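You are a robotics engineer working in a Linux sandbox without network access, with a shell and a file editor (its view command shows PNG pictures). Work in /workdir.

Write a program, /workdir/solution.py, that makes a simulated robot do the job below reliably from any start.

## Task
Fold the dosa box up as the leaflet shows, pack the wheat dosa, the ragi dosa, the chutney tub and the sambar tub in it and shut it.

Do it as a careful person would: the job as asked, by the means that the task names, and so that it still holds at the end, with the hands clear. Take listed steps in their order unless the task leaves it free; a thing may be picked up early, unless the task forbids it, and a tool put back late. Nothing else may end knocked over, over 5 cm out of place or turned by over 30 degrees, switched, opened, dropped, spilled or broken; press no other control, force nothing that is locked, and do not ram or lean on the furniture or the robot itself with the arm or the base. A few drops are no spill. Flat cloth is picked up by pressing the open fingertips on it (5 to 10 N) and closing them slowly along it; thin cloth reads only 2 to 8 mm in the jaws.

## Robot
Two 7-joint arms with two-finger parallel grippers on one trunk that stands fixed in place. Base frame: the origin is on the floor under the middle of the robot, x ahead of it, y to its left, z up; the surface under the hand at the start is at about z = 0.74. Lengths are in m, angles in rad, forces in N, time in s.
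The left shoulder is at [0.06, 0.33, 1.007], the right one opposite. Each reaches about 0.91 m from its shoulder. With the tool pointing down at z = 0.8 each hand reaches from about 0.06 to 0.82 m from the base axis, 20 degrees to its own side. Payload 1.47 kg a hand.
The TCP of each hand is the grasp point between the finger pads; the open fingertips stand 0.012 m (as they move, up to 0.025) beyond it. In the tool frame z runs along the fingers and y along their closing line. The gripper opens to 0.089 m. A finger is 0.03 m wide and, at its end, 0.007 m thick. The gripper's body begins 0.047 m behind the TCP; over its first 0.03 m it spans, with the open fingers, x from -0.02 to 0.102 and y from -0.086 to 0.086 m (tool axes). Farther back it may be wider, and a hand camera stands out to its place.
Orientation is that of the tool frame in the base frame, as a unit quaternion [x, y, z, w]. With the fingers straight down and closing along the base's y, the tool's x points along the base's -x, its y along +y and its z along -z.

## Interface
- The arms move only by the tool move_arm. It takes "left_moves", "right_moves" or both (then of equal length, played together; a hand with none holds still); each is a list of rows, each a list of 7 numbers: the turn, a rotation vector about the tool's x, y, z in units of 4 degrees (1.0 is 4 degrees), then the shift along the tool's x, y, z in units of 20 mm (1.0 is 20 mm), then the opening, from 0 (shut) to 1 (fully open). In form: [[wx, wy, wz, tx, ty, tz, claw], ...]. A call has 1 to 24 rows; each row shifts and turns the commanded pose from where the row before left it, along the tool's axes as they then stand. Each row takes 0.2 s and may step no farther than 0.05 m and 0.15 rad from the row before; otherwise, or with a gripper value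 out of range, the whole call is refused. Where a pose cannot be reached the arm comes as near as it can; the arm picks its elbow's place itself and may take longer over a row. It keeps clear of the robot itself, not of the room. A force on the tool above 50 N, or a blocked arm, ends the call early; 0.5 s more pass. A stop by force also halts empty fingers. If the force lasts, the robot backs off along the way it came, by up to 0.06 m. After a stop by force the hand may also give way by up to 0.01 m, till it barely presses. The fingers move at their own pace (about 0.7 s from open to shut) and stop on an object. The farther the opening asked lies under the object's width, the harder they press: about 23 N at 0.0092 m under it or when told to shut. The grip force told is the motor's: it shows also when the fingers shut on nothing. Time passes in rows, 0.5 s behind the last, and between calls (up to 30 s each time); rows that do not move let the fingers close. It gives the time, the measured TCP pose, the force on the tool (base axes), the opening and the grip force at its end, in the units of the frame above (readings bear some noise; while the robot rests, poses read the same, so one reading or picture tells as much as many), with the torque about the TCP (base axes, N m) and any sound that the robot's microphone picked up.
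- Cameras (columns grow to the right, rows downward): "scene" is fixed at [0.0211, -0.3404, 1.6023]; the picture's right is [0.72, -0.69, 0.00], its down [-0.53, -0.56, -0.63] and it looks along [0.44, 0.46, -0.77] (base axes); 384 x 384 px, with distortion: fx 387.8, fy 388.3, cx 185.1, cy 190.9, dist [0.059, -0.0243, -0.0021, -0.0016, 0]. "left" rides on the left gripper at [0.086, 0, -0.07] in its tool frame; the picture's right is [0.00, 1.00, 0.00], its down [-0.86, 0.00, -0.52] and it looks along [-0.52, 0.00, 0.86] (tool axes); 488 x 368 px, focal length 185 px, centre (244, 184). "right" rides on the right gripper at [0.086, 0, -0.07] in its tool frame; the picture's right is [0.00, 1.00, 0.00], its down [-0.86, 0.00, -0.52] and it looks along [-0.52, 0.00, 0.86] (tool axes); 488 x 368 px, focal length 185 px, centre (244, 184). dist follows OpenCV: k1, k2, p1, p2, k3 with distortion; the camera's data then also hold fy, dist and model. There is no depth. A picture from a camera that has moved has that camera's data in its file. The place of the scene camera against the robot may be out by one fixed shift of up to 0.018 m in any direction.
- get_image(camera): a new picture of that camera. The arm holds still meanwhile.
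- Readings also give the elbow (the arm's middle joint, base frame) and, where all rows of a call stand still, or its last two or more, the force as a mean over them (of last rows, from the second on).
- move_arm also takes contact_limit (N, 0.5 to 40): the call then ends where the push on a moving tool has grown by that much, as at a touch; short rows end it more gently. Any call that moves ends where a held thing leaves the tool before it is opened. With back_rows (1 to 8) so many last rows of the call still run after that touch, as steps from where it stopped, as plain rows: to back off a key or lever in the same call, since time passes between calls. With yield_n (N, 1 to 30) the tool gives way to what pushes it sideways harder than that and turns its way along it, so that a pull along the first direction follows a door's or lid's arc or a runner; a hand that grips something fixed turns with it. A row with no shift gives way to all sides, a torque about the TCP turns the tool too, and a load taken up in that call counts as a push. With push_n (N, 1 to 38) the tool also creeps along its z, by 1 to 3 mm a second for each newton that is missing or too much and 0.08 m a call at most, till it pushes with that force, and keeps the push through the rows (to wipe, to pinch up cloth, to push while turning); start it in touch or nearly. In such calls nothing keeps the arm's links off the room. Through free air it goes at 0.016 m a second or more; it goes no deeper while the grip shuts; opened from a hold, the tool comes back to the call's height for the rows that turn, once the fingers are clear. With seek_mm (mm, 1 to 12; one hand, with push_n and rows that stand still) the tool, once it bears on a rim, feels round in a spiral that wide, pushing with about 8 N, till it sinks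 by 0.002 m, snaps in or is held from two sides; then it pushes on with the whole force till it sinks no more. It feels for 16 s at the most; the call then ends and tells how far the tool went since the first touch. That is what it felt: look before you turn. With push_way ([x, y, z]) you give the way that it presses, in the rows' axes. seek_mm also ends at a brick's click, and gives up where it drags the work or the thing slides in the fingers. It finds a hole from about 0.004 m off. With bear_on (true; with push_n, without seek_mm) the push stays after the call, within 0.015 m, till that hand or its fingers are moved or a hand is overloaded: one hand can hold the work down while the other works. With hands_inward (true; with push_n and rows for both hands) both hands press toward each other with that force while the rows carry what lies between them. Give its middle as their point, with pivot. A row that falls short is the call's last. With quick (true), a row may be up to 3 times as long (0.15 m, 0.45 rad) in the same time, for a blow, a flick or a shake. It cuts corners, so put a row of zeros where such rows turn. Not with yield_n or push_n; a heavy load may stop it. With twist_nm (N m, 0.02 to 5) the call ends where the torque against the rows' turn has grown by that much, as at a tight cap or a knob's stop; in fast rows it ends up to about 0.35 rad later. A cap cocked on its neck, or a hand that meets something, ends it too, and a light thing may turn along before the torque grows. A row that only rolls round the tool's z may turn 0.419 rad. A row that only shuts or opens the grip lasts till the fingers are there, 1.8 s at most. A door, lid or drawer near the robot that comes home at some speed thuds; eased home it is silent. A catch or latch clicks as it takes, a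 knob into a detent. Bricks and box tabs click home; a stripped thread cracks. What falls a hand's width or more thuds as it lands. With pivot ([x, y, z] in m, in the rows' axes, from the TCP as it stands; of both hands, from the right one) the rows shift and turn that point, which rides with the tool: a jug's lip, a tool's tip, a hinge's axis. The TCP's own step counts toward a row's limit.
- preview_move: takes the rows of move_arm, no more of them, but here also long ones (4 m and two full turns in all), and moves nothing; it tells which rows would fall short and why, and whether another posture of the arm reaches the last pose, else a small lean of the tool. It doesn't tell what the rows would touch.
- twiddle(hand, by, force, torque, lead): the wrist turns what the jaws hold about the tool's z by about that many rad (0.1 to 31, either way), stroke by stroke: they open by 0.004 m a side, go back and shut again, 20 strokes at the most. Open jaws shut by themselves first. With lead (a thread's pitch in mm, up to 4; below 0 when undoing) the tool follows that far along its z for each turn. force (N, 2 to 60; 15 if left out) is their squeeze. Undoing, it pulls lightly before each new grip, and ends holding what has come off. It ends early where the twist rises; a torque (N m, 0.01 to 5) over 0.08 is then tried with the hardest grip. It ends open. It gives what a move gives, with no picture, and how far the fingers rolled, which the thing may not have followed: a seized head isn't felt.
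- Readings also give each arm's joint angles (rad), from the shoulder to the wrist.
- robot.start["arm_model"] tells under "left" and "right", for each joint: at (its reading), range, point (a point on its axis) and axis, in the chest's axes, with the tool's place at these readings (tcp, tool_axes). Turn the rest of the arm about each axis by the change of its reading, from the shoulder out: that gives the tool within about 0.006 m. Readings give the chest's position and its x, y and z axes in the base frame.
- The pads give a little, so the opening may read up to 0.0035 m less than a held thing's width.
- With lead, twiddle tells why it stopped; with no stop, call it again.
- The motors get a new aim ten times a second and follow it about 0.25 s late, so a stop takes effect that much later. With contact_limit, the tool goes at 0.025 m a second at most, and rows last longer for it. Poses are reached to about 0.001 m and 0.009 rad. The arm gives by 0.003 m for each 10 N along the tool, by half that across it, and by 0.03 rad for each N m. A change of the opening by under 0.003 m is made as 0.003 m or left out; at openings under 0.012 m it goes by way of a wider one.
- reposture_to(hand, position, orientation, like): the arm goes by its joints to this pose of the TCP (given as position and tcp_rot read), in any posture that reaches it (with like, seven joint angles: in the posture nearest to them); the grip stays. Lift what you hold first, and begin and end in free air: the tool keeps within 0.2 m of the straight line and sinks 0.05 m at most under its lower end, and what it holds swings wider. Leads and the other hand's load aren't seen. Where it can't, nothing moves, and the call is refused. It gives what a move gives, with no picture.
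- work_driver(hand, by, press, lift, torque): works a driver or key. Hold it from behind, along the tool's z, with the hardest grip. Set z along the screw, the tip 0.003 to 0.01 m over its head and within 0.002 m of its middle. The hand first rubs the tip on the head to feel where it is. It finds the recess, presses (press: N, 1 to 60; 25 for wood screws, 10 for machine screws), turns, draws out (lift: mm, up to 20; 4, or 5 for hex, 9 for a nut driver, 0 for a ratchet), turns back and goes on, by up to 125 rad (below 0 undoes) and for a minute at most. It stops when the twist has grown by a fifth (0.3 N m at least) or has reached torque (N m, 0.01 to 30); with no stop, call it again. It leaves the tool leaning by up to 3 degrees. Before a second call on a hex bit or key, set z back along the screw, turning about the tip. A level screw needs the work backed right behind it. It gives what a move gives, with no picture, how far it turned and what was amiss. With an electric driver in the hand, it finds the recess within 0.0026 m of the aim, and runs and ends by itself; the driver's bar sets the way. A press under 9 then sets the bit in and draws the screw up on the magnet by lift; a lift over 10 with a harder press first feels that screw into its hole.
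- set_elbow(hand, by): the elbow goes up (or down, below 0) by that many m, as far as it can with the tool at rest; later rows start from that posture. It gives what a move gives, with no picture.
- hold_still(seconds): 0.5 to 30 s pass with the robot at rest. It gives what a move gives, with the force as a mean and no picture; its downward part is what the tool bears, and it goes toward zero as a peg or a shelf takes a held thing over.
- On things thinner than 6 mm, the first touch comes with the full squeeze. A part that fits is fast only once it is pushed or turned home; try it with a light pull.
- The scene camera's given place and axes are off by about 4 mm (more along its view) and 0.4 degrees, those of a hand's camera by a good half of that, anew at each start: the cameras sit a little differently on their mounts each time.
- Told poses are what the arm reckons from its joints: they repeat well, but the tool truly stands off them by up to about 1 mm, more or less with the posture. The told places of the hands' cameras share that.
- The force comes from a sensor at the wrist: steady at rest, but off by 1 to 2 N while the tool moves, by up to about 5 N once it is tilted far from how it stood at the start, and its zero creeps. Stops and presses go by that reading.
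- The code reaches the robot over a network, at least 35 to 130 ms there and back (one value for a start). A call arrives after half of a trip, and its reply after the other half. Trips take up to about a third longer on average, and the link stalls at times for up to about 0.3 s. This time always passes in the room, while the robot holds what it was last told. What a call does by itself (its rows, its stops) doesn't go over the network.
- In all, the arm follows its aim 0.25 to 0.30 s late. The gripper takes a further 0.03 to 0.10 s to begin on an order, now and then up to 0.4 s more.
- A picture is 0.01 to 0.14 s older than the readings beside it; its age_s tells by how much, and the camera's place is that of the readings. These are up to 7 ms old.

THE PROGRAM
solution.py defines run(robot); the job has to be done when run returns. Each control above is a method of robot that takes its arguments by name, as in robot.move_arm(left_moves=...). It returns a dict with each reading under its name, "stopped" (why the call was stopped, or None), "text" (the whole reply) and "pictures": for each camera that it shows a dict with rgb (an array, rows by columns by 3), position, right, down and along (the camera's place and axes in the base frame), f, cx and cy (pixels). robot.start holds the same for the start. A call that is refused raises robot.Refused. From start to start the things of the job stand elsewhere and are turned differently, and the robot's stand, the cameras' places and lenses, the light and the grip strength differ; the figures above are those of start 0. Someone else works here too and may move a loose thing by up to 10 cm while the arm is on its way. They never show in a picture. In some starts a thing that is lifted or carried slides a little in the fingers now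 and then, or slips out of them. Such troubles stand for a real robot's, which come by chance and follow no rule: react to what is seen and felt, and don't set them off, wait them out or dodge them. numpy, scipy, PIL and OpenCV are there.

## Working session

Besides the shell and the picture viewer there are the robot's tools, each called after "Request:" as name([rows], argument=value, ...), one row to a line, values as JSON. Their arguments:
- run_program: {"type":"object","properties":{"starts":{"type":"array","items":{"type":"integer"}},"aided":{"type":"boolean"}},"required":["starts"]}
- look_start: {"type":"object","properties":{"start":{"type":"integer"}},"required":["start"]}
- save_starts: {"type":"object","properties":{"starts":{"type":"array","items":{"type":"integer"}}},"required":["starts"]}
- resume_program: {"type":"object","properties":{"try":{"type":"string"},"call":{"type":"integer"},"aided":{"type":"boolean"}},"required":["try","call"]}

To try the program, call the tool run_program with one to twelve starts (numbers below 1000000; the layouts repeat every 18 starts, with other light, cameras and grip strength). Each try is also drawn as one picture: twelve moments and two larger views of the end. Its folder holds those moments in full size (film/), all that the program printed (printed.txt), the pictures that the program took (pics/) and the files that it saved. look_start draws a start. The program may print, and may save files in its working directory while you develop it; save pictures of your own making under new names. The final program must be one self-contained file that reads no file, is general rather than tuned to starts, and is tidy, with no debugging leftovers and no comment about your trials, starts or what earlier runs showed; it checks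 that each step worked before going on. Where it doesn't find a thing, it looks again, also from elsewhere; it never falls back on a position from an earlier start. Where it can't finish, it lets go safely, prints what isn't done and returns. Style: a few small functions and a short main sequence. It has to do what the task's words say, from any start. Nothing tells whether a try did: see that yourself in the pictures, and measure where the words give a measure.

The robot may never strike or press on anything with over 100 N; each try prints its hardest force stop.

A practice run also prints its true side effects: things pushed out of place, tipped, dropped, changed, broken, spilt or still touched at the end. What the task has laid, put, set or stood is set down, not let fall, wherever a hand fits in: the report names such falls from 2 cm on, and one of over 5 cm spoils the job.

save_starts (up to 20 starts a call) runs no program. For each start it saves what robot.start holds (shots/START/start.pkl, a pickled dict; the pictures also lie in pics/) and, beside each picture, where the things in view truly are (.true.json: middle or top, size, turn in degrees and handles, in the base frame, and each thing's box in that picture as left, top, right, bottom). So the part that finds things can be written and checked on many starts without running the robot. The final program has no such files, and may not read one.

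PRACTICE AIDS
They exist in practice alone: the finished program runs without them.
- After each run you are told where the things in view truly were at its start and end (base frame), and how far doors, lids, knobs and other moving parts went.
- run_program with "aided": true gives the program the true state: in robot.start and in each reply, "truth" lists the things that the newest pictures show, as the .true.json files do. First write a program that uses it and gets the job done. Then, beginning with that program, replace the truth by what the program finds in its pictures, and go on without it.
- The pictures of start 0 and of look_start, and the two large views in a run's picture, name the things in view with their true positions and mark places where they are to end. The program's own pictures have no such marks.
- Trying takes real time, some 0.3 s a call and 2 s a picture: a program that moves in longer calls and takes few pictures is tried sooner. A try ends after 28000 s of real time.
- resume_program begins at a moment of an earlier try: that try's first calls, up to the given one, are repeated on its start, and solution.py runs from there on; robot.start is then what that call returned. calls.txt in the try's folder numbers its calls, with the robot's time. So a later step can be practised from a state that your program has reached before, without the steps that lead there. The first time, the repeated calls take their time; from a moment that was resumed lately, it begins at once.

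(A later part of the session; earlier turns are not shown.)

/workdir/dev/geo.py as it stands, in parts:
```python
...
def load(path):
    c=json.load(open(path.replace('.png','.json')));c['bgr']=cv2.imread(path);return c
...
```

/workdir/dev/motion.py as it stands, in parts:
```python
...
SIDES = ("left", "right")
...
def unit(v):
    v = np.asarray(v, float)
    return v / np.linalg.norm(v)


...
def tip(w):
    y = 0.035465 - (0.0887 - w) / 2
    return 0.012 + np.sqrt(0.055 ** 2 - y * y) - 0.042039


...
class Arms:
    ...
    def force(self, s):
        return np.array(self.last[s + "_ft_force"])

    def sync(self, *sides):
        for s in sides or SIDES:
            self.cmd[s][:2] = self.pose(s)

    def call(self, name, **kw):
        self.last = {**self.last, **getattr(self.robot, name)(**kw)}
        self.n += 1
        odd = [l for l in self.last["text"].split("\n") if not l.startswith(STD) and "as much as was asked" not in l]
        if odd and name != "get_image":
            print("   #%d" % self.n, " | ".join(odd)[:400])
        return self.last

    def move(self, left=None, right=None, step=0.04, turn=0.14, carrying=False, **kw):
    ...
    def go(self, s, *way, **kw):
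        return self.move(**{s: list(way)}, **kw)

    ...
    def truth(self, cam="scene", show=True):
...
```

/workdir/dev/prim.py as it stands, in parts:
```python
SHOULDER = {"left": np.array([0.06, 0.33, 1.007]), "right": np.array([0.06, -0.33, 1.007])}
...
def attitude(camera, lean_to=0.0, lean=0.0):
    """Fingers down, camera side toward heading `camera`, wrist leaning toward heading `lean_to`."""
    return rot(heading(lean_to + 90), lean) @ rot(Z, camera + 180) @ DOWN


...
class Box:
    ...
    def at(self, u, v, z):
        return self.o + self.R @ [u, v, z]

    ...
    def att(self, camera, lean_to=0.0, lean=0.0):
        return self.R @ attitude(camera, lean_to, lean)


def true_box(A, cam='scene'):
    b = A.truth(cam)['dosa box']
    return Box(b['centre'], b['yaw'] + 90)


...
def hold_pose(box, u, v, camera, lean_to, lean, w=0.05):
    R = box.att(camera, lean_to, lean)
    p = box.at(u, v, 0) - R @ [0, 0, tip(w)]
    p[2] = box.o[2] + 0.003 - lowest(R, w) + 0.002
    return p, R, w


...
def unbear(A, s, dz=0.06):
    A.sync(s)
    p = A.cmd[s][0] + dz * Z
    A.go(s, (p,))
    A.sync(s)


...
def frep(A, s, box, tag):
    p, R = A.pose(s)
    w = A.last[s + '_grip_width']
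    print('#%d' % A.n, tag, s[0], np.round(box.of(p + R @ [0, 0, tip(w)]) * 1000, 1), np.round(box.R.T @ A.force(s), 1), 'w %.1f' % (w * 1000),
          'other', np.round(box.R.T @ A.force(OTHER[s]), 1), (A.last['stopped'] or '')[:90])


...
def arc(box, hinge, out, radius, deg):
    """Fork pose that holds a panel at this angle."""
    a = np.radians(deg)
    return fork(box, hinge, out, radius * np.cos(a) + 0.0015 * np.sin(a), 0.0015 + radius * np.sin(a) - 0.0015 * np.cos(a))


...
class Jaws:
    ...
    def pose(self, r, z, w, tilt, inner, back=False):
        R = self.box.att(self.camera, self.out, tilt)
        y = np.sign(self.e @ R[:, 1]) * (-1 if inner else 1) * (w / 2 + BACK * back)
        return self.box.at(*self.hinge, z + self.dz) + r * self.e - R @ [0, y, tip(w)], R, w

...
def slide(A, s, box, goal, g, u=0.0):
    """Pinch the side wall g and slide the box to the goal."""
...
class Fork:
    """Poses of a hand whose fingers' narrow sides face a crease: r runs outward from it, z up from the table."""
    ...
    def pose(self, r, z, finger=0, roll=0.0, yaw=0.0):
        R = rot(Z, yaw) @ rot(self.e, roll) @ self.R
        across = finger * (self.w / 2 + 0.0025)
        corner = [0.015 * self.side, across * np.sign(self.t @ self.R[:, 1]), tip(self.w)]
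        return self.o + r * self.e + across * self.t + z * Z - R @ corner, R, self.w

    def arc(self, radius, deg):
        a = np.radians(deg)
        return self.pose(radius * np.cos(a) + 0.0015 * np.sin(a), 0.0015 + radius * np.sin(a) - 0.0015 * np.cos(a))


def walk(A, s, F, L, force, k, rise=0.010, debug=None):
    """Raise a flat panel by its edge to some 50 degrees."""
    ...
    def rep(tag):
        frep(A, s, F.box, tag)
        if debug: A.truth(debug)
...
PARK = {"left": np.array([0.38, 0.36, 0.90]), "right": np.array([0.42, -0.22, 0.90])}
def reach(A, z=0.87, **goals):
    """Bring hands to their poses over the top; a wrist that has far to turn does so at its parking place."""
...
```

Request:
resume_program(try="runs/028_start0", call=190, aided=true)

```text
start 0: the program ran to its end; ended at 309 s after 25 calls; force stops 0; side effects: dosa box lid is still touched; dosa box right dust is still touched; picture: runs/029_start0/film.png
truly, at the start (base frame, m): dosa box middle [0.447, 0.21, 0.741], turned -105.0 degrees; wheat dosa middle [0.412, -0.051, 0.765], turned -161.0 degrees; dosa box inside top [0.448, 0.209, 0.743], turned -105.0 degrees; ragi dosa middle [0.431, -0.118, 0.765], turned -166.0 degrees; chutney tub middle [0.501, -0.195, 0.767], turned -164.0 degrees; sambar tub middle [0.414, -0.221, 0.767], turned -164.0 degrees; dosa box left back ear middle [0.586, 0.302, 0.741], turned to 0.0 degrees (shut 90.0, open 0.0); dosa box back wall middle [0.554, 0.181, 0.741], turned to -0.0 degrees (shut 90.0, open 0.0); dosa box left lid wing middle [0.688, 0.264, 0.741], turned to 0.0 degrees (shut 90.0, open 0.0); dosa box lid middle [0.656, 0.154, 0.741], turned to 0.0 degrees (shut 90.0, open 0.0); dosa box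 left side middle [0.479, 0.331, 0.741], turned to 0.0 degrees (shut 90.0, open 0.0); parts board middle [0.438, -0.141, 0.745], turned -164.0 degrees; dosa box right back ear middle [0.521, 0.06, 0.741], turned to 0.0 degrees (shut 90.0, open 0.0); dosa box lid flap middle [0.753, 0.127, 0.741], turned to 0.0 degrees (shut 90.0, open 0.0); dosa box right lid wing middle [0.629, 0.041, 0.741], turned to 0.0 degrees (shut 90.0, open 0.0); dosa box right side middle [0.414, 0.088, 0.741], turned to 0.0 degrees (shut 90.0, open 0.0)
truly, at the end (base frame, m): dosa box middle [0.39, 0.171, 0.742], turned -101.0 degrees; wheat dosa middle [0.412, -0.051, 0.765], turned -161.0 degrees; dosa box inside top [0.392, 0.17, 0.743], turned -101.0 degrees; ragi dosa middle [0.431, -0.118, 0.765], turned -166.0 degrees; chutney tub middle [0.501, -0.195, 0.767], turned -164.0 degrees; sambar tub middle [0.414, -0.221, 0.767], turned -164.0 degrees; dosa box right lid wing middle [0.584, 0.017, 0.741], turned to 0.0 degrees (shut 90.0, open 0.0); dosa box lid middle [0.602, 0.131, 0.741], turned to 0.0 degrees (shut 90.0, open 0.0); dosa box lid flap middle [0.702, 0.113, 0.741], turned to 0.1 degrees (shut 90.0, open 0.0); dosa box back wall middle [0.499, 0.151, 0.741], turned to -0.0 degrees (shut 90.0, open 0.0); dosa box left back ear middle [0.489, 0.228, 0.765], turned to 81.9 degrees (shut 90.0, open 0.0); dosa box right back ear middle [0.46, 0.082, 0.766], turned to 85.2 degrees (shut 90.0, open 0.0); parts board middle [0.438, -0.141, 0.745], turned -164.0 degrees; dosa box right side middle [0.371, 0.071, 0.766], turned to 89.6 degrees (shut 90.0, open 0.0); dosa box left side middle [0.408, 0.271, 0.766], turned to 90.1 degrees (shut 90.0, open 0.0); dosa box inner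 wall middle [0.311, 0.185, 0.766], turned to 87.8 degrees (shut 90.0, open 0.0)
truly, parts that move: dosa box left back ear turns from 90 (shut) to 0 (open) degrees: 0 at the start, 0 to 81.9 on the way, 81.9 at the end; dosa box back wall turns from 90 (shut) to 0 (open) degrees: -0 at the start, -0.3 to -0 on the way, -0 at the end; dosa box left lid wing turns from 90 (shut) to 0 (open) degrees: 0 at the start, 0 to 147.2 on the way, 86.6 at the end; dosa box lid turns from 90 (shut) to 0 (open) degrees: 0 at the start, 0 to 0.2 on the way, 0 at the end; dosa box left side turns from 90 (shut) to 0 (open) degrees: 0 at the start, 0 to 90.1 on the way, 90.1 at the end; dosa box right back ear turns from 90 (shut) to 0 (open) degrees: 0 at the start, 0 to 85.2 on the way, 85.2 at the end; dosa box lid flap turns from 90 (shut) to 0 (open) degrees: 0 at the start, 0 to 0.1 on the way, 0.1 at the end; dosa box right lid wing turns from 90 (shut) to 0 (open) degrees: 0 at the start, 0 to 8.7 on the way, 0 at the end
   truth ([0.387, 0.171, 0.742], -100.0, 0) lbe=82 llw=87 ls=90 rbe=85 rs=90
10 [-3.6  0.4 10.7] [ 0.9 -0.1 -1.8]
20 [-8.9  0.6 21. ] [ 1.2 -0.2 -2. ]
33 [-12.1   0.1  32.4] [ 2.5 -0.3 -2.2]
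shift [-5.1 -1.5  0. ] [-5.2  1.  31.9] [ 2.2 -0.3 -2.3]
shift [-2.4 -1.2  0. ] [-1.6  1.2 31.6] [ 2.  -0.4 -2.3]
shift [-0.9 -1.1  0. ] [ 0.3  2.7 32.1] [ 2.1 -0.6 -2.1]
   truth ([0.39, 0.171, 0.742], -100.0, 0) lbe=82 llw=87 ls=90 rbe=85 rs=90
near A [-138.9    0. ] B [-142.4    0.1] [ 0.2 -1.2 -0.3] [-0.4  2.8 32. ]
   truth ([0.39, 0.171, 0.742], -100.0, 0) lbe=82 llw=87 ls=90 rbe=85 rs=90
edge A [-138.7   -0.1] B [-141.7    0. ] [-0.9 -6.8  1.1] [-0.3  2.7 32. ]
   truth ([0.39, 0.171, 0.742], -100.0, 0) lbe=82 llw=87 ls=90 rbe=85 rs=90
edge A [-138.8    0. ] B [-141.6    0.2] [-1.3 -8.8  1.9] [-0.1  3.  32. ]
   truth ([0.39, 0.171, 0.742], -100.0, 0) lbe=82 llw=87 ls=90 rbe=85 rs=90
rolled A [-138.8    1.1] B [-141.7    0.2] [-0.5 -7.7  1.4] [-0.6  2.7 32.4]
   truth ([0.39, 0.171, 0.742], -100.0, 0) lbe=82 llw=87 ls=90 rbe=85 rlw=2 rs=90
rolled A [-138.6    2.6] B [-141.4    0.3] [-0.6 -7.6  1.5] [ 0.   2.8 31.9]
   truth ([0.39, 0.17, 0.742], -100.0, 0) lbe=82 llw=87 ls=90 rbe=85 rlw=4 rs=90
rolled A [-138.5    4.7] B [-141.4    0.3] [-1.6 -9.   2.5] [-0.1  2.9 32.1]
   truth ([0.39, 0.17, 0.742], -100.0, 0) lbe=82 llw=87 ls=90 rbe=85 rlw=6 rs=90
rolled A [-138.     7.2] B [-141.     0.5] [-1.3 -8.4  2.2] [-0.1  2.9 31.9]
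   truth ([0.39, 0.17, 0.742], -100.0, 0) lbe=82 llw=87 ls=90 rbe=85 rlw=9 rs=90
rolled A [-134.7   10.6] B [-138.3    1. ] [ 1.5 -5.1 -0.1] [-0.4  2.9 32.3]
   truth ([0.39, 0.171, 0.742], -101.0, 0) lbe=82 llw=87 ls=90 rbe=85 rs=90
```

```bash
cd /workdir
cat >> dev/prim.py <<'E'


def bear(A, s, force=33, against=np.zeros(3)):
    """Press the card onto the table and keep pressing, with this sideways force on it."""
    p, R, _ = A.cmd[s]
    flat = np.array([1, 1, 0])
    way = unit(-Z + 0.6 * unit((SHOULDER[s] - p) * flat) - 0.3 * R[:, 2] * flat)
    A.go(s, (), (), push_n=-force * way[2], bear_on=True, push_way=list(R.T @ way))
    print('   bear', s, A.force(s))
    A.sync(s)
    for _ in range(3):
        miss = (A.force(s) + against) * flat
        if np.linalg.norm(miss) < 2:
            break
        A.go(s, (A.cmd[s][0] + miss * 0.0006,), (), push_n=force, bear_on=True, push_way=list(R.T @ -Z))
        print('   bear', s, A.force(s))


def crease(A, s, h, box, hold, hinge, out, L, inward, force, peak, k=1, placed=False):
    F = Fork(box, hinge, out, inward, 0.05)
    if not placed:
        reach(A, **{h: hold, s: F.pose(L + 0.009, 0.005, k, 0, 3.6 * k)})
    print(A.last[s + '_joint angles'], A.last[h + '_joint angles'])
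    bear(A, h, 33, 4 * F.e)
    walk(A, s, F, L, force, k, rise=0.005); A.truth(s)
    way = [F.arc(L - 0.009, a) for a in np.linspace(65, peak, 6)]
    A.go(s, *way, step=0.006)
    A.call('hold_still', seconds=6); frep(A, s, box, 'held'); A.truth(s)
    A.go(s, *way[::-1], F.pose(0.025, 0.08), step=0.02)
    A.sync(s)
    unbear(A, h)
    A.truth(s)
E
cat > dev/t18.py <<'E'

def run(robot):
    A = Arms(robot)
    box = true_box(A, 'right')
    crease(A, 'right', 'left', box, None, (0.2275, -0.0965), -90, 0.0395, False, 8, 158, placed=True)
    box = true_box(A, 'left')
    A.go('right', (PARK['right'],))
    slide(A, 'left', box, Box((0.35, 0.17), -11), 1)
    box = true_box(A, 'left')
    crease(A, 'left', 'right', box, hold_pose(box, 0.18, -0.03, -120, -120, 20, 0), (0.297, 0.02), 0, 0.04, False, 10, 173)
E
cat dev/motion.py dev/prim.py dev/t18.py > solution.py
```

```text
(no output)
```

Request:
resume_program(try="runs/028_start0", call=190, aided=true)

```text
start 0: the program ran to its end; ended at 365 s after 45 calls; force stops 0; side effects: none; picture: runs/030_start0/film.png
truly, at the start (base frame, m): dosa box middle [0.447, 0.21, 0.741], turned -105.0 degrees; wheat dosa middle [0.412, -0.051, 0.765], turned -161.0 degrees; dosa box inside top [0.448, 0.209, 0.743], turned -105.0 degrees; ragi dosa middle [0.431, -0.118, 0.765], turned -166.0 degrees; chutney tub middle [0.501, -0.195, 0.767], turned -164.0 degrees; sambar tub middle [0.414, -0.221, 0.767], turned -164.0 degrees; dosa box left back ear middle [0.586, 0.302, 0.741], turned to 0.0 degrees (shut 90.0, open 0.0); dosa box back wall middle [0.554, 0.181, 0.741], turned to -0.0 degrees (shut 90.0, open 0.0); dosa box left lid wing middle [0.688, 0.264, 0.741], turned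 to 0.0 degrees (shut 90.0, open 0.0); dosa box lid middle [0.656, 0.154, 0.741], turned to 0.0 degrees (shut 90.0, open 0.0); dosa box left side middle [0.479, 0.331, 0.741], turned to 0.0 degrees (shut 90.0, open 0.0); parts board middle [0.438, -0.141, 0.745], turned -164.0 degrees; dosa box right back ear middle [0.521, 0.06, 0.741], turned to 0.0 degrees (shut 90.0, open 0.0); dosa box lid flap middle [0.753, 0.127, 0.741], turned to 0.0 degrees (shut 90.0, open 0.0); dosa box right lid wing middle [0.629, 0.041, 0.741], turned to 0.0 degrees (shut 90.0, open 0.0); dosa box right side middle [0.414, 0.088, 0.741], turned to 0.0 degrees (shut 90.0, open 0.0)
truly, at the end (base frame, m): dosa box middle [0.351, 0.167, 0.742], turned -101.0 degrees; wheat dosa middle [0.412, -0.051, 0.765], turned -161.0 degrees; dosa box inside top [0.352, 0.167, 0.743], turned -101.0 degrees; ragi dosa middle [0.431, -0.118, 0.765], turned -166.0 degrees; chutney tub middle [0.501, -0.195, 0.767], turned -164.0 degrees; sambar tub middle [0.414, -0.221, 0.767], turned -164.0 degrees; dosa box right lid wing middle [0.548, 0.03, 0.76], turned to 90.4 degrees (shut 90.0, open 0.0); dosa box lid middle [0.563, 0.126, 0.741], turned to 0.0 degrees (shut 90.0, open 0.0); dosa box lid flap middle [0.639, 0.111, 0.761], turned to 101.5 degrees (shut 90.0, open 0.0); dosa box back wall middle [0.459, 0.146, 0.742], turned to -0.0 degrees (shut 90.0, open 0.0); dosa box right back ear middle [0.42, 0.077, 0.766], turned to 85.1 degrees (shut 90.0, open 0.0); dosa box left back ear middle [0.45, 0.224, 0.765], turned to 81.9 degrees (shut 90.0, open 0.0); dosa box left lid wing middle [0.585, 0.222, 0.76], turned to 86.5 degrees (shut 90.0, open 0.0); dosa box right side middle [0.331, 0.067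, 0.766], turned to 89.6 degrees (shut 90.0, open 0.0); dosa box left side middle [0.37, 0.267, 0.766], turned to 90.2 degrees (shut 90.0, open 0.0); parts board middle [0.438, -0.141, 0.745], turned -164.0 degrees
truly, parts that move: dosa box left back ear turns from 90 (shut) to 0 (open) degrees: 0 at the start, 0 to 81.9 on the way, 81.9 at the end; dosa box back wall turns from 90 (shut) to 0 (open) degrees: -0 at the start, -0.1 to -0 on the way, -0 at the end; dosa box left lid wing turns from 90 (shut) to 0 (open) degrees: 0 at the start, 0 to 86.6 on the way, 86.5 at the end; dosa box lid turns from 90 (shut) to 0 (open) degrees: 0 at the start, 0 to 0.1 on the way, 0 at the end; dosa box left side turns from 90 (shut) to 0 (open) degrees: 0 at the start, 0 to 90.2 on the way, 90.2 at the end; dosa box right back ear turns from 90 (shut) to 0 (open) degrees: 0 at the start, 0 to 85.2 on the way, 85.1 at the end; dosa box lid flap turns from 90 (shut) to 0 (open) degrees: 0 at the start, 0 to 171.6 on the way, 101.5 at the end; dosa box right lid wing turns from 90 (shut) to 0 (open) degrees: 0 at the start, 0 to 153.5 on the way, 90.4 at the end
   truth ([0.387, 0.171, 0.742], -100.0, 0) iw=88 lbe=82 llw=87 ls=90 rbe=85 rs=90 wt=91
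[0.86, 0.749, -0.412, 1.63, 0.374, 0.841, 1.979] [-2.285, -0.808, 2.356, 1.721, 0.894, 0.995, 1.063]
   bear left [ 0.8 -1.7 11.2]
   bear left [-8.2  1.8 30.8]
   bear left [ 2.6  2.6 27.4]
   bear left [-4.2  3.5 34.9]
#8 edge r [ 229.2 -155.5    0.1] [-0.7 -6.4  1.1] w 49.9 other [-3.9  3.  33.2] 
#9 rolled r [ 229.4 -154.9    2.5] [-2.3 -9.5  2.9] w 49.9 other [-3.7  3.1 33.1] 
#10 passed r [ 227.3 -154.7    3. ] [-0.3 -8.   1.6] w 50.5 other [-3.6  3.  33. ] 
#11 ridden r [ 228.  -144.1   23.3] [-1.9 -7.4 -0.4] w 49.9 other [-3.8  3.1 33. ] 
   truth ([0.387, 0.171, 0.742], -100.0, 0) iw=88 lbe=82 llw=87 ls=90 rbe=85 rlw=43 rs=90 wt=91
#14 held r [228.6 -82.8  18.5] [ 1.7 -2.7  1.7] w 50.5 other [-3.9  3.3 33. ] 
   truth ([0.387, 0.171, 0.742], -100.0, 0) iw=88 lbe=82 llw=87 ls=90 rbe=85 rlw=154 rs=90 wt=91
   truth ([0.386, 0.171, 0.742], -100.0, 0) iw=88 lbe=82 llw=87 ls=90 rbe=85 rlw=90 rs=90
   truth ([0.386, 0.171, 0.742], -100.0, 0) lbe=82 llw=87 ls=90 rbe=85 rlw=90 rs=90
#23 pinch l p [0.4039 0.2704 0.7856] err [ 0.8 -1.  -0.2] [0.  0.1 0.1] F [-0.8  0.3  0.2] w 0.0028 19.5
#24 moved l p [0.3703 0.2688 0.7856] err [ 0.9 -0.8  1.1] [ 0.   0.  -0.1] F [1.1 0.8 4. ] w 0.0028 20.7
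   truth ([0.351, 0.169, 0.742], -101.0, 0) fw=89 iw=88 lbe=82 lfe=90 llw=86 ls=90 rbe=85 rs=90 wt=91
[-2.442, -1.126, 2.421, 1.08, 0.709, 1.161, -0.119] [1.009, 0.641, -0.251, 1.887, 0.531, 0.321, 2.639]
   bear right [1.6 1.8 8.9]
   bear right [-9.9 -5.9 29.6]
   bear right [-3.8  0.3 29.2]
#35 edge l [354.8  22.1   3.5] [ 9.6  0.9 -0.6] w 49.9 other [-5.4 -2.2 32.7] 
#36 rolled l [353.6  22.8   5.4] [ 7.9  1.8 -1.6] w 49.9 other [-5.4 -2.1 32.8] 
#37 passed l [353.9  20.7   5.5] [10.8  1.1 -1.4] w 49.6 other [-5.9 -2.3 33. ] 
#38 ridden l [340.3  21.3  26. ] [ 4.3  1.1 -0.4] w 49.6 other [-5.4 -1.9 32.4] 
   truth ([0.351, 0.169, 0.742], -101.0, 0) iw=88 lbe=82 llw=86 ls=90 lf=49 rbe=85 rlw=90 rs=90
#41 held l [279.6  18.6   8.2] [0.2 1.2 2.4] w 50.5 other [-5.5 -1.8 32.4] 
   truth ([0.351, 0.169, 0.742], -101.0, 0) iw=88 lbe=82 llw=86 ls=90 lf=172 rbe=85 rlw=90 rs=90
   truth ([0.351, 0.167, 0.742], -101.0, 0) iw=88 lbe=82 llw=86 ls=90 lf=102 rbe=85 rlw=90 rs=90
```

```bash
cd /workdir; tail -5 runs/030_start0/calls.txt | cut -c1-200; ls runs/030_start0/pics | tail -4; ls runs/030_start0/film | tail -3
```

```text
231 361.1 s hold_still
232 361.2 s get_image
233 363.8 s move_arm
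234 364.9 s move_arm
235 365.0 s get_image
279_left.json
279_left.png
282_left.json
282_left.png
09_361s.png
10_365s.png
11_365s.png
```

View /workdir/runs/030_start0/film.png

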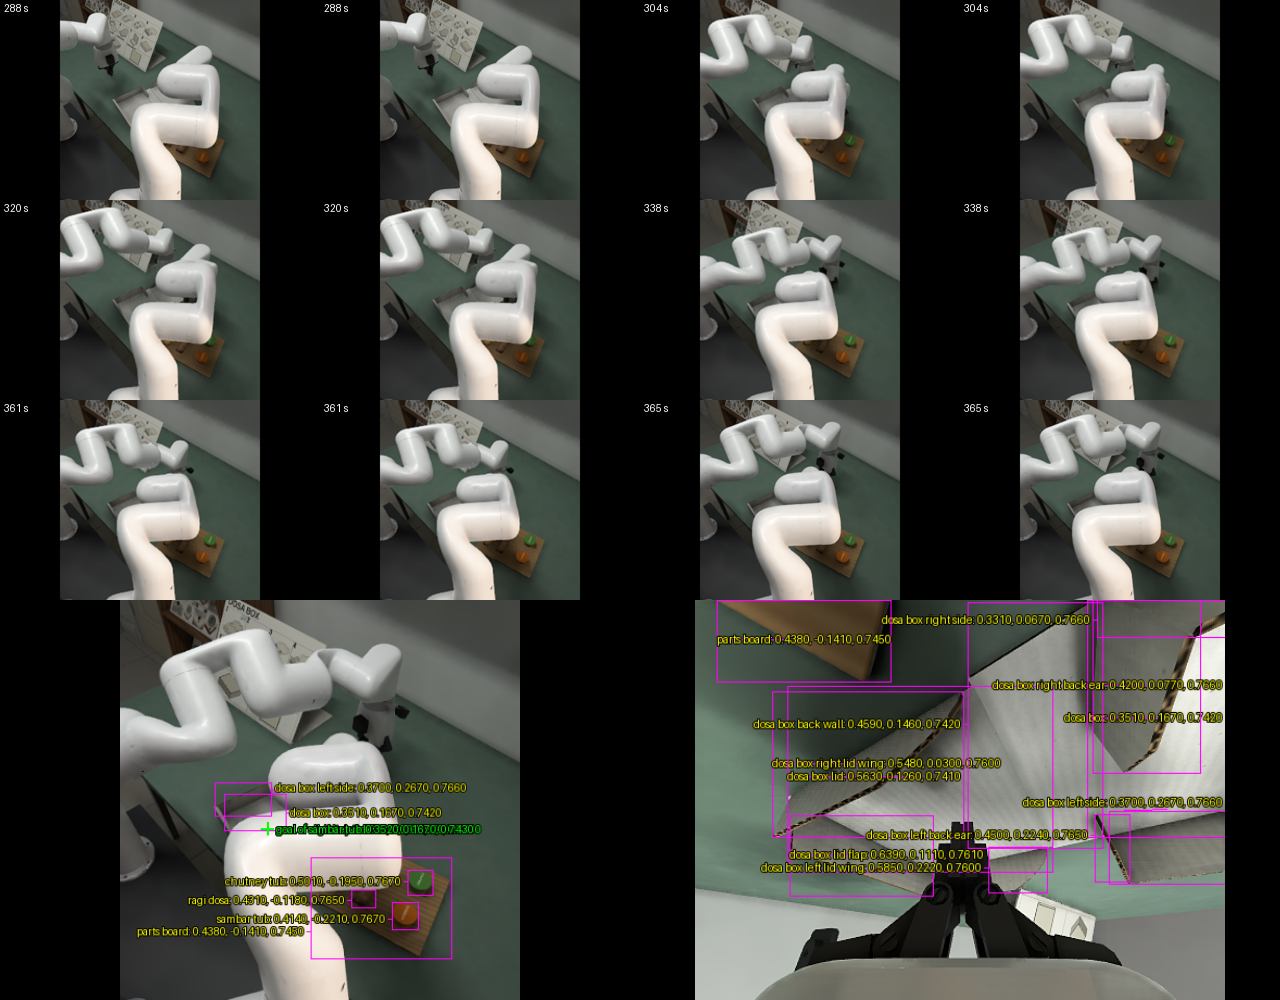

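```bash
cd /workdir
cat > dev/t19.py <<'E'

def lid_point(t1, t2, a, b):
    d = lambda t: np.array([np.cos(np.radians(t)), np.sin(np.radians(t))])
    return np.array([0.0865, 0.0015]) + 0.048 * d(t1) + a * d(t1 + t2) + b * d(t1 + t2 + 90)


def run(robot):
    A = Arms(robot)
    box = true_box(A, 'right')
    s, h = 'right', 'left'
    def P(t1, w, extra=0.0):
        u, z = lid_point(t1, 0, 0.055 + extra, 0.025)
        R = box.att(180, 180, 40 * t1 / 90)
        return box.at(u, -0.0965, z) - R[:, 2] * (tip(0) - 0.012), R, w
    reach(A, **{s: P(0, 0.03), h: hold_pose(box, 0, 0.025, 90, 90, 15, 0)})
    print(A.last[s + '_joint angles'], A.last[h + '_joint angles'])
    bear(A, h, 30)
    A.go(s, P(0, 0.0015)); A.rep(s, 'pinch')
    for t in (30, 60, 80, 90):
        A.go(s, P(t - 15, 0.0015, 0.002), P(t, 0.0015, 0.002), (), step=0.008); frep(A, s, box, 'up %d' % t); A.truth(h)
    A.call('hold_still', seconds=6); frep(A, s, box, 'held')
    A.go(s, *[P(t, 0.0015) for t in (75, 62, 50)], (), step=0.008); frep(A, s, box, 'back'); A.truth(h)
    A.go(s, (None, None, 0.03))
    A.go(s, (A.cmd[s][0] - A.cmd[s][1][:, 2] * 0.06,))
    unbear(A, h)
    A.truth(s); A.truth('scene')
E
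cat dev/motion.py dev/prim.py dev/t19.py > solution.py
```

```text
(no output)
```

Request:
resume_program(try="runs/030_start0", call=235, aided=true)

```text
start 0: the program ran to its end; ended at 404 s after 26 calls; force stops 0; side effects: none; picture: runs/031_start0/film.png
truly, at the start (base frame, m): dosa box middle [0.447, 0.21, 0.741], turned -105.0 degrees; wheat dosa middle [0.412, -0.051, 0.765], turned -161.0 degrees; dosa box inside top [0.448, 0.209, 0.743], turned -105.0 degrees; ragi dosa middle [0.431, -0.118, 0.765], turned -166.0 degrees; chutney tub middle [0.501, -0.195, 0.767], turned -164.0 degrees; sambar tub middle [0.414, -0.221, 0.767], turned -164.0 degrees; dosa box left back ear middle [0.586, 0.302, 0.741], turned to 0.0 degrees (shut 90.0, open 0.0); dosa box back wall middle [0.554, 0.181, 0.741], turned to -0.0 degrees (shut 90.0, open 0.0); dosa box left lid wing middle [0.688, 0.264, 0.741], turned to 0.0 degrees (shut 90.0, open 0.0); dosa box lid middle [0.656, 0.154, 0.741], turned to 0.0 degrees (shut 90.0, open 0.0); dosa box left side middle [0.479, 0.331, 0.741], turned to 0.0 degrees (shut 90.0, open 0.0); parts board middle [0.438, -0.141, 0.745], turned -164.0 degrees; dosa box right back ear middle [0.521, 0.06, 0.741], turned to 0.0 degrees (shut 90.0, open 0.0); dosa box lid flap middle [0.753, 0.127, 0.741], turned to 0.0 degrees (shut 90.0, open 0.0); dosa box right lid wing middle [0.629, 0.041, 0.741], turned to 0.0 degrees (shut 90.0, open 0.0); dosa box right side middle [0.414, 0.088, 0.741], turned to 0.0 degrees (shut 90.0, open 0.0)
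truly, at the end (base frame, m): dosa box middle [0.349, 0.168, 0.741], turned -101.0 degrees; wheat dosa middle [0.412, -0.051, 0.765], turned -161.0 degrees; dosa box inside top [0.351, 0.168, 0.743], turned -101.0 degrees; ragi dosa middle [0.431, -0.118, 0.765], turned -166.0 degrees; chutney tub middle [0.501, -0.195, 0.767], turned -164.0 degrees; sambar tub middle [0.414, -0.221, 0.767], turned -164.0 degrees; dosa box right lid wing middle [0.5, 0.04, 0.844], turned to 90.2 degrees (shut 90.0, open 0.0); dosa box left side middle [0.368, 0.268, 0.766], turned to 89.3 degrees (shut 90.0, open 0.0); dosa box wall top middle [0.267, 0.184, 0.789], turned to 91.3 degrees (shut 90.0, open 0.0); dosa box inner wall middle [0.271, 0.183, 0.766], turned to 87.8 degrees (shut 90.0, open 0.0); dosa box front wall middle [0.264, 0.184, 0.766], turned to 89.4 degrees (shut 90.0, open 0.0); dosa box left back ear middle [0.447, 0.226, 0.766], turned to 85.2 degrees (shut 90.0, open 0.0); dosa box back wall middle [0.452, 0.148, 0.757], turned to 39.8 degrees (shut 90.0, open 0.0); dosa box right back ear middle [0.419, 0.079, 0.766], turned to 85.6 degrees (shut 90.0, open 0.0); dosa box right side middle [0.33, 0.068, 0.766], turned to 89.6 degrees (shut 90.0, open 0.0); dosa box lid middle [0.529, 0.134, 0.828], turned to 3.5 degrees (shut 90.0, open 0.0)
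truly, parts that move: dosa box left back ear turns from 90 (shut) to 0 (open) degrees: 0 at the start, 0 to 90 on the way, 85.2 at the end; dosa box back wall turns from 90 (shut) to 0 (open) degrees: -0 at the start, -0.1 to 90.5 on the way, 39.8 at the end; dosa box left lid wing turns from 90 (shut) to 0 (open) degrees: 0 at the start, 0 to 86.6 on the way, 86.5 at the end; dosa box lid turns from 90 (shut) to 0 (open) degrees: 0 at the start, -8.4 to 17.4 on the way, 3.5 at the end; dosa box left side turns from 90 (shut) to 0 (open) degrees: 0 at the start, 0 to 90.2 on the way, 89.3 at the end; dosa box right back ear turns from 90 (shut) to 0 (open) degrees: 0 at the start, 0 to 90 on the way, 85.6 at the end; dosa box lid flap turns from 90 (shut) to 0 (open) degrees: 0 at the start, 0 to 171.6 on the way, 101.5 at the end; dosa box right lid wing turns from 90 (shut) to 0 (open) degrees: 0 at the start, 0 to 153.5 on the way, 90.2 at the end
   truth ([0.351, 0.167, 0.742], -101.0, 0) lbe=82 llw=86 ls=90 lf=102 rbe=85 rlw=90 rs=90 wt=91
   #4 the right upper arm leant on something, up to 20 N | stopped in row 15 (right hand): the arm was blocked (upper arm on something outside); the commanded pose is now the measured one
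[2.983, -1.038, -2.032, 1.662, -1.023, 1.127, -1.703] [-1.171, -0.654, 1.553, 2.681, 1.279, 0.969, 0.726]
   bear left [ 0.3 -4.6 18.6]
   bear left [-4.4  0.2 32.8]
   bear left [ 2.3  1.1 26.8]
   bear left [ 0.1 -0.1 30.7]
#10 pinch r p [0.5184 0.0357 0.7796] err [-0.2 -0.4  0.6] [-0.2  0.  -0.1] F [-0.1 -0.3 -0.6] w 0.0028 20.2
#11 up 30 r [170.  -98.5  60.6] [ 2.6 -1.4 -5.6] w 2.8 other [-0.7 -2.5 29. ] 
   truth ([0.35, 0.167, 0.741], -101.0, 0) bw=31 fw=89 iw=88 lbe=84 ls=89 l=-7 lf=102 rbe=85 rlw=90 rs=90 wt=91
#13 up 60 r [127.8 -98.5  94.2] [ 5.7 -3.3 -0.6] w 3.1 other [-1.1 -2.6 29. ] 
   truth ([0.35, 0.167, 0.741], -101.0, 0) bw=61 fw=89 iw=88 lbe=87 ls=89 l=-8 lf=102 rbe=88 rlw=90 rs=90 wt=91
#15 up 80 r [ 92.7 -98.1 102. ] [ 5.5 -5.7  4.1] w 3.1 other [-1.2 -2.5 29. ] 
   truth ([0.349, 0.167, 0.741], -102.0, 0) bw=80 fw=89 iw=88 lbe=89 ls=89 l=-8 lf=102 rbe=89 rlw=90 rs=90 wt=91
#17 up 90 r [ 73.9 -97.7 100.6] [ 4.7 -6.9  6.7] w 3.1 other [-1.2 -2.2 28.6] 
   truth ([0.349, 0.167, 0.741], -102.0, 0) bw=90 fw=89 iw=88 lbe=90 ls=89 l=-8 lf=102 rbe=90 rlw=90 rs=90 wt=91
#19 held r [ 73.7 -97.5 100.6] [ 4.6 -6.4  6.4] w 3.1 other [-1.8 -0.8 28.7] 
#20 back r [133.9 -95.6  85. ] [-5.2 -1.7 -0.4] w 2.8 other [-1.4  0.3 31.3] 
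   truth ([0.351, 0.168, 0.741], -101.0, 0) bw=42 fw=89 iw=88 lbe=86 ls=89 l=17 lf=102 rbe=86 rlw=90 rs=90 wt=91
   truth ([0.349, 0.168, 0.741], -101.0, 0) bw=40 fw=89 iw=88 lbe=85 ls=89 l=4 rbe=86 rlw=90 rs=90 wt=91
   truth ([0.349, 0.168, 0.741], -101.0, 0) bw=40 fw=89 iw=88 lbe=85 ls=89 l=4 rbe=86 rlw=90 rs=90 wt=91
```

```bash
cd /workdir
python - <<'E'
import pickle, numpy as np
np.set_printoptions(suppress=True, precision=4, linewidth=150)
s=pickle.load(open('shots/0/start.pkl','rb'))
print([k for k in s])
m=s['arm_model']
print(m.keys())
for side in ('left','right'):
    print(side, m[side].keys() if isinstance(m[side],dict) else type(m[side]))
    print(m[side])
print(s['text'])
E
tail -3 runs/031_start0/calls.txt
```

```text
['stopped', 'text', 'time', 'left_position', 'left_tcp_rot', 'left_ft_force', 'left_ft_torque', 'left_grip_width', 'left_gripper_force', 'left_joint angles', 'left_elbow', 'right_position', 'right_tcp_rot', 'right_ft_force', 'right_ft_torque', 'right_grip_width', 'right_gripper_force', 'right_joint angles', 'right_elbow', 'chest position', 'chest axes', 'pictures', 'arm_model']
dict_keys(['left', 'right'])
left dict_keys(['at', 'range', 'point', 'axis', 'slides', 'tcp', 'tool_axes'])
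{'at': [-0.42953, 0.28292, 0.68906, 1.69, -0.18815, 1.23604, -2.83738], 'range': [[-3.05433, 3.05433], [-2.02458, 2.05949], [-3.05433, 3.05433], [-0.05236, 3.15905], [-3.05433, 3.05433], [-1.65806, 3.10669], [-3.05433, 3.05433]], 'point': [[0.06, 0.33, 0.0], [0.06, 0.33, 0.0], [0.1344, 0.364, 0.2814], [0.1836, 0.3499, 0.27], [0.5207, 0.26, 0.2296], [0.5207, 0.26, 0.2296], [0.5932, 0.2373, 0.1326]], 'axis': [[0.0, 0.0, -1.0], [-0.4164, 0.9092, 0.0], [-0.2538, -0.1162, -0.9603], [0.2337, 0.956, -0.1774], [-0.9018, 0.2813, 0.3281], [0.2976, 0.9547, -0.0008], [-0.0001, 0.0009, 1.0]], 'slides': [False, False, False, False, False, False, False], 'tcp': [0.5932, 0.2372, -0.0172], 'tool_axes': [[-1.0, -0.002, -0.0001], [-0.002, 1.0, -0.0009], [0.0001, -0.0009, -1.0]]}
right dict_keys(['at', 'range', 'point', 'axis', 'slides', 'tcp', 'tool_axes'])
{'at': [1.41686, -0.50056, -0.85451, 2.15112, -0.38013, 1.35123, -2.42793], 'range': [[-3.05433, 3.05433], [-2.02458, 2.05949], [-3.05433, 3.05433], [-0.05236, 3.15905], [-3.05433, 3.05433], [-1.65806, 3.10669], [-3.05433, 3.05433]], 'point': [[0.06, -0.33, 0.0], [0.06, -0.33, 0.0], [0.0385, -0.4689, 0.2571], [0.0822, -0.4451, 0.2736], [0.3655, -0.2376, 0.2694], [0.3655, -0.2376, 0.2694], [0.4229, -0.1878, 0.1724]], 'axis': [[0.0, 0.0, 1.0], [-0.9882, 0.1533, 0.0], [-0.0735, -0.4742, 0.8773], [-0.5474, 0.7546, 0.3619], [0.7375, 0.6393, -0.2175], [-0.6551, 0.7556, -0.0002], [0.0004, 0.0001, -1.0]], 'slides': [False, False, False, False, False, False, False], 'tcp': [0.423, -0.1878, 0.0226], 'tool_axes': [[-1.0, -0.0006, -0.0004], [-0.0006, 1.0, 0.0001], [0.0004, 0.0001, -1.0]]}
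time: 0.0
left_position: [0.5933, 0.2374, 0.9898]
left_tcp_rot: [-0.001, 1.0, 0.0, 0.0]
left_ft_force: [0.0, 0.0, 0.0]
left_ft_torque: [0.0, 0.0, 0.0]
left_grip_width: 0.0887
left_gripper_force: 0.0
left_joint angles: [-0.429, 0.283, 0.689, 1.689, -0.188, 1.236, -2.838]
left_elbow: [0.1831, 0.3499, 1.277]
right_position: [0.4231, -0.1877, 1.0297]
right_tcp_rot: [-0.001, 1.0, 0.0, 0.0]
right_ft_force: [0.0, 0.0, 0.0]
right_ft_torque: [0.0, 0.0, 0.0]
right_grip_width: 0.0887
right_gripper_force: 0.1
right_joint angles: [1.417, -0.501, -0.855, 2.15, -0.38, 1.351, -2.428]
right_elbow: [0.0821, -0.445, 1.281]
chest position: [-0.0001, 0.0001, 1.0069]
chest axes: [[1.0, 0.0004, 0.0], [-0.0004, 1.0, 0.0], [0.0, 0.0, 1.0]]
259 403.5 s move_arm
260 403.5 s get_image
261 403.6 s get_image
```

View /workdir/runs/031_start0/film.png

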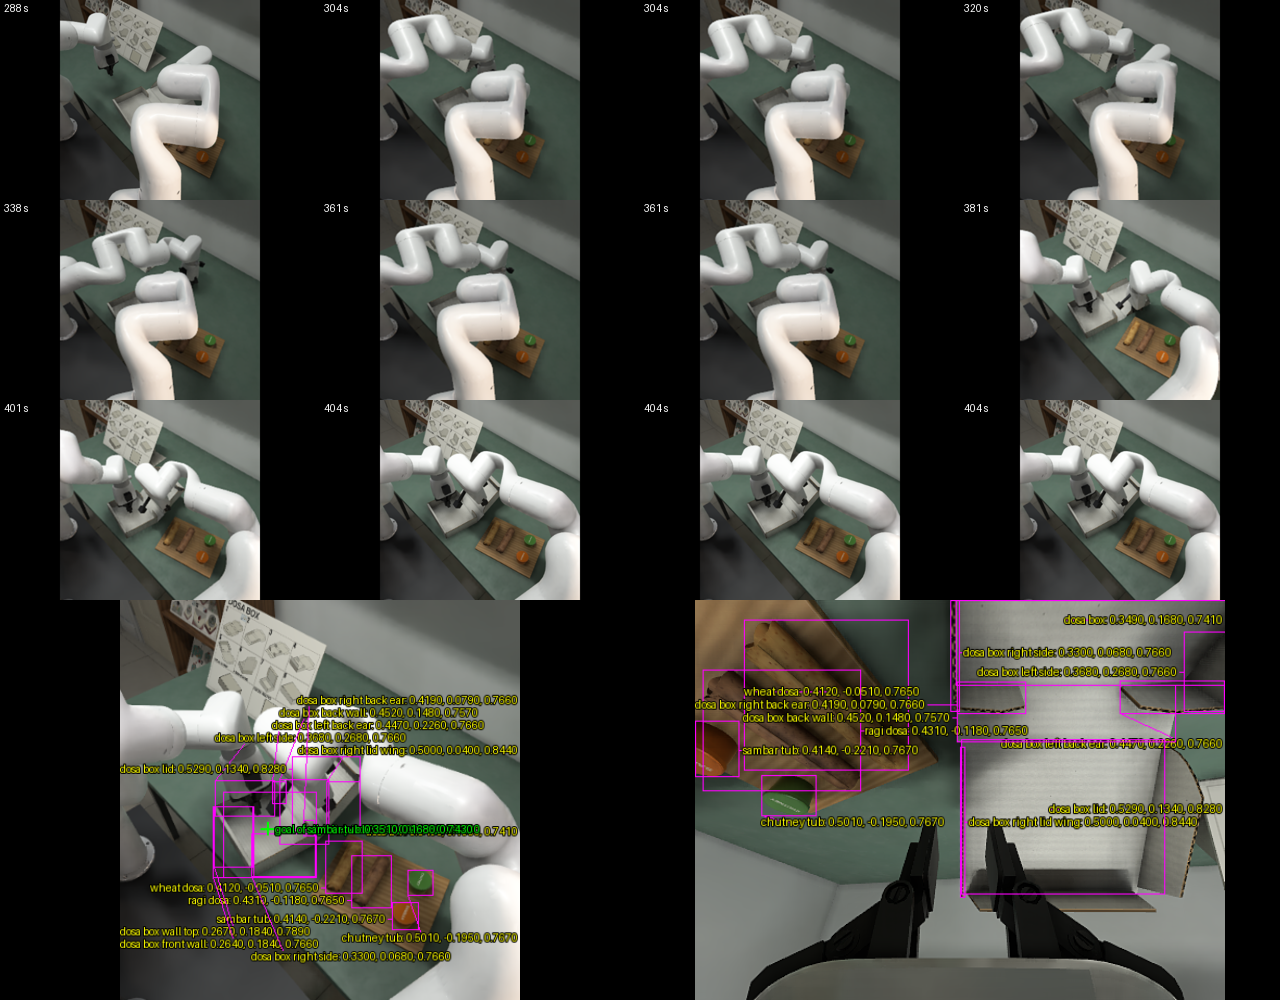

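```bash
cd /workdir; cat > dev/kin.py <<'E'

from scipy.optimize import least_squares


class Chain:
    """One arm's geometry, for choosing postures and checking ways."""

    def __init__(self, start, side):
        m = start["arm_model"][side]
        axes, origin = np.array(start["chest axes"]).T, np.array(start["chest position"])
        self.at, self.range = np.array(m["at"]), np.array(m["range"])
        self.points = np.array(m["point"] + [m["tcp"]]) @ axes.T + origin
        self.axes = np.array(m["axis"]) @ axes.T
        self.axes /= np.linalg.norm(self.axes, axis=1)[:, None]
        self.tool = axes @ np.array(m["tool_axes"]).T
        self.shoulder = self.points[0]

    def forward(self, q):
        """The joints' places with the TCP as the last, and the tool's axes."""
        turns = Rot.from_rotvec(self.axes * (q - self.at)[:, None]).as_matrix()
        R, points = np.eye(3), [self.shoulder]
        for turn, link in zip(turns, np.diff(self.points, axis=0)):
            R = R @ turn
            points.append(points[-1] + R @ link)
        return np.array(points), R @ self.tool

    def posture(self, p, R):
        """Joint angles for a pose with the elbow on top, or None."""
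        def miss(q):
            points, tool = self.forward(q)
            return np.r_[(points[-1] - p) * 100, Rot.from_matrix(tool.T @ R).as_rotvec() * 30, q[2] * 0.1, q[4] * 0.02]
        d, hand = p - self.shoulder, np.sign(self.axes[0, 2])
        bearing = np.arctan2(d[1], d[0])
        roll = (bearing - np.arctan2(R[1, 0], R[0, 0]) + np.pi) % (2 * np.pi) - np.pi
        seed = np.array([hand * bearing, 0.3, 0, 1.8, 0, 1.2, hand * np.clip(roll, -2.7, 2.7)])
        fit = least_squares(miss, seed, bounds=(self.range[:, 0] + 0.12, self.range[:, 1] - 0.12), ftol=1e-4, max_nfev=60)
        return fit.x if np.linalg.norm(fit.fun[:6]) < 0.1 else None
E
cat > /tmp/k.py <<'E'
exec(open('dev/motion.py').read()+open('dev/prim.py').read()+open('dev/kin.py').read())
import pickle
s=pickle.load(open('shots/0/start.pkl','rb'))
np.set_printoptions(precision=2, linewidth=150)
C={k:Chain(s,k) for k in SIDES}
for k,q in (('right',[2.983, -1.038, -2.032, 1.662, -1.023, 1.127, -1.703]),('left',[-1.171, -0.654, 1.553, 2.681, 1.279, 0.969, 0.726]),('right',s['right_joint angles'])):
    print(C[k].forward(np.array(q))[0].round(3))
for k in SIDES:
  for p,cam,lt,l in (((.5,.2,.78),0,0,0),((.5,.2,.78),90,90,15),((.5,.2,.78),-90,-90,20),((.5,.2,.78),180,180,40),((.3,.08,.8),-101,-101,20),((.7,.1,.77),0,0,0),((.28,.25,.77),0,0,0),((.24,.28,.77),0,0,0)):
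    t=time.time(); q=C[k].posture(np.array(p),attitude(cam,lt,l)); 
    print(k,p,cam,l,q, None if q is None else C[k].forward(q)[0][3], round(time.time()-t,2))
E
python /tmp/k.py
```

```text
[[ 0.06 -0.33  1.01]
 [ 0.06 -0.33  1.01]
 [ 0.31 -0.37  1.16]
 [ 0.33 -0.33  1.14]
 [ 0.49 -0.04  1.03]
 [ 0.49 -0.04  1.03]
 [ 0.52  0.04  0.93]
 [ 0.52  0.04  0.78]]
[[ 0.06  0.33  1.01]
 [ 0.06  0.33  1.01]
 [-0.01  0.17  1.24]
 [ 0.04  0.15  1.24]
 [ 0.31  0.22  1.03]
 [ 0.31  0.22  1.03]
 [ 0.36  0.23  0.92]
 [ 0.36  0.2   0.77]]
[[ 0.06 -0.33  1.01]
 [ 0.06 -0.33  1.01]
 [ 0.04 -0.47  1.26]
 [ 0.08 -0.45  1.28]
 [ 0.37 -0.24  1.28]
 [ 0.37 -0.24  1.28]
 [ 0.42 -0.19  1.18]
 [ 0.42 -0.19  1.03]]
left (0.5, 0.2, 0.78) 0 0 [ 0.29  0.29 -0.    2.29 -0.    0.57  0.29] [0.19 0.29 1.27] 0.01
left (0.5, 0.2, 0.78) 90 15 [0.21 0.28 0.01 2.32 0.5  0.55 1.36] [0.19 0.3  1.27] 0.02
left (0.5, 0.2, 0.78) -90 20 [ 0.42  0.37 -0.01  2.14 -0.44  0.82 -0.83] [0.2  0.27 1.26] 0.03
left (0.5, 0.2, 0.78) 180 40 [ 0.9   0.41 -0.41  2.71  0.36 -0.59 -2.93] [0.18 0.22 1.26] 0.02
left (0.3, 0.08, 0.8) -101 20 [ 0.94  0.08 -0.    2.47 -0.34  0.86 -0.57] [0.1  0.27 1.29] 0.01
left (0.7, 0.1, 0.77) 0 0 [ 0.35  0.97 -0.    1.15 -0.    1.02  0.35] [0.32 0.24 1.13] 0.01
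left (0.28, 0.25, 0.77) 0 0 [ 0.95 -0.43 -0.83  3.04 -0.69  0.5   0.8 ] [0.04 0.43 1.29] 0.02
left (0.24, 0.28, 0.77) 0 0 None None 0.02
right (0.5, 0.2, 0.78) 0 0 [ 0.88  1.   -0.    1.07 -0.    1.07  0.88] [ 0.24 -0.12  1.12] 0.01
right (0.5, 0.2, 0.78) 90 15 None None 0.01
right (0.5, 0.2, 0.78) -90 20 [0.82 0.81 0.02 1.49 0.39 0.61 2.1 ] [ 0.23 -0.15  1.17] 0.04
right (0.5, 0.2, 0.78) 180 40 [ 1.02  0.81 -0.03  1.55 -1.05  0.64 -1.31] [ 0.19 -0.12  1.17] 0.04
right (0.3, 0.08, 0.8) -101 20 [1.06 0.19 0.02 2.47 0.61 0.17 2.25] [ 0.11 -0.24  1.28] 0.02
right (0.7, 0.1, 0.77) 0 0 None None 0.01
right (0.28, 0.25, 0.77) 0 0 [ 1.21  0.74 -0.    1.56 -0.    0.84  1.21] [ 0.14 -0.11  1.19] 0.01
right (0.24, 0.28, 0.77) 0 0 [ 1.28  0.8  -0.    1.46 -0.    0.88  1.28] [ 0.13 -0.09  1.17] 0.01
```

```bash
cd /workdir; cat >> dev/kin.py <<'E'


def lid_point(t1, t2, a, b):
    d = lambda t: np.array([np.cos(np.radians(t)), np.sin(np.radians(t))])
    return np.array([0.0865, 0.0015]) + 0.048 * d(t1) + a * d(t1 + t2) + b * d(t1 + t2 + 90)


CH = {}


def jump(A, s, p, R):
    if s not in CH:
        CH[s] = Chain({**pickled_start(), }, s)
    q = CH[s].posture(p, R)
    t = A.last['time']
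    A.call('reposture_to', hand=s, position=list(map(float, p)), orientation=list(map(float, Rot.from_matrix(R).as_quat())), like=list(map(float, q)))
    A.sync(s)
    print('jump', s, np.round(q, 2), A.last[s + '_joint angles'], 'dt %.1f' % (A.last['time'] - t), np.round((A.pose(s)[0] - p) * 1000, 1))
E
python - <<'E'
import pickle
s=pickle.load(open('/workdir/shots/0/start.pkl','rb'))
open('/workdir/dev/start0.py','w').write('\ndef pickled_start():\n    return '+repr({k:s[k] for k in ('arm_model','chest axes','chest position')})+'\n')
E
cat > dev/t20.py <<'E'

def run(robot):
    A = Arms(robot)
    print('arm_model' in robot.start)
    box = true_box(A, 'right')
    s, h = 'left', 'right'
    A.move(left=[(A.cmd[s][0] + 0.12 * Z, None, 0)], right=[(A.cmd[h][0] + 0.06 * Z, None, 0)])
    jump(A, h, PARK[h] + 0.05 * Z, attitude(-100))
    R = box.att(0)
    def P(phi, back=0.0, up=0.0):
        t1 = min(90, 40 + (phi - 43.5) * 0.62)
        u, z = lid_point(t1, phi - t1, 0.140, -0.0015) if phi > 90 else lid_point(t1, phi - t1, 0.1625, -0.0015) - [0, 0.022]
        return box.at(u + back, 0.02, z + up) - R @ [-0.015, 0, tip(0)], R, 0
    jump(A, s, *P(43.5, 0.02, 0.08)[:2])
    Rh = box.att(-90, -90, 20)
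    H = lambda z: (box.at(-0.055, -0.1015, z) - Rh @ [-0.007, 0, tip(0)], Rh, 0)
    jump(A, h, *H(0.12)[:2])
    A.move(left=[P(43.5, 0.02)], right=[H(0.053)])
    print(A.last[s + '_joint angles'], A.last[h + '_joint angles'])
    bear(A, h, 12); A.truth(h)
    A.go(s, P(43.5))
    for phi in (70, 90, 110, 125, 140, 152):
        A.go(s, P(phi - 10), P(phi), (), step=0.015); frep(A, s, box, 'lid %d' % phi); A.truth(h)
    A.sync(h); A.go(h, (A.cmd[h][0] + 0.03 * Z + box.R @ [0, -0.03, 0],)); A.truth(h)
    for phi in (160, 166, 170, 175, 179):
        why = A.go(s, P(phi), (), step=0.005, contact_limit=12); frep(A, s, box, 'lid %d' % phi); A.truth(h)
    A.go(s, (), (), (), (), push_n=20); frep(A, s, box, 'press'); A.truth(h)
    unbear(A, s); A.truth(h)
    A.call('hold_still', seconds=5); A.truth(h)
    print(A.last[s + '_joint angles'], A.last[h + '_joint angles'])
E
cat dev/motion.py dev/prim.py dev/kin.py dev/start0.py dev/t20.py > solution.py
```

```text
(no output)
```

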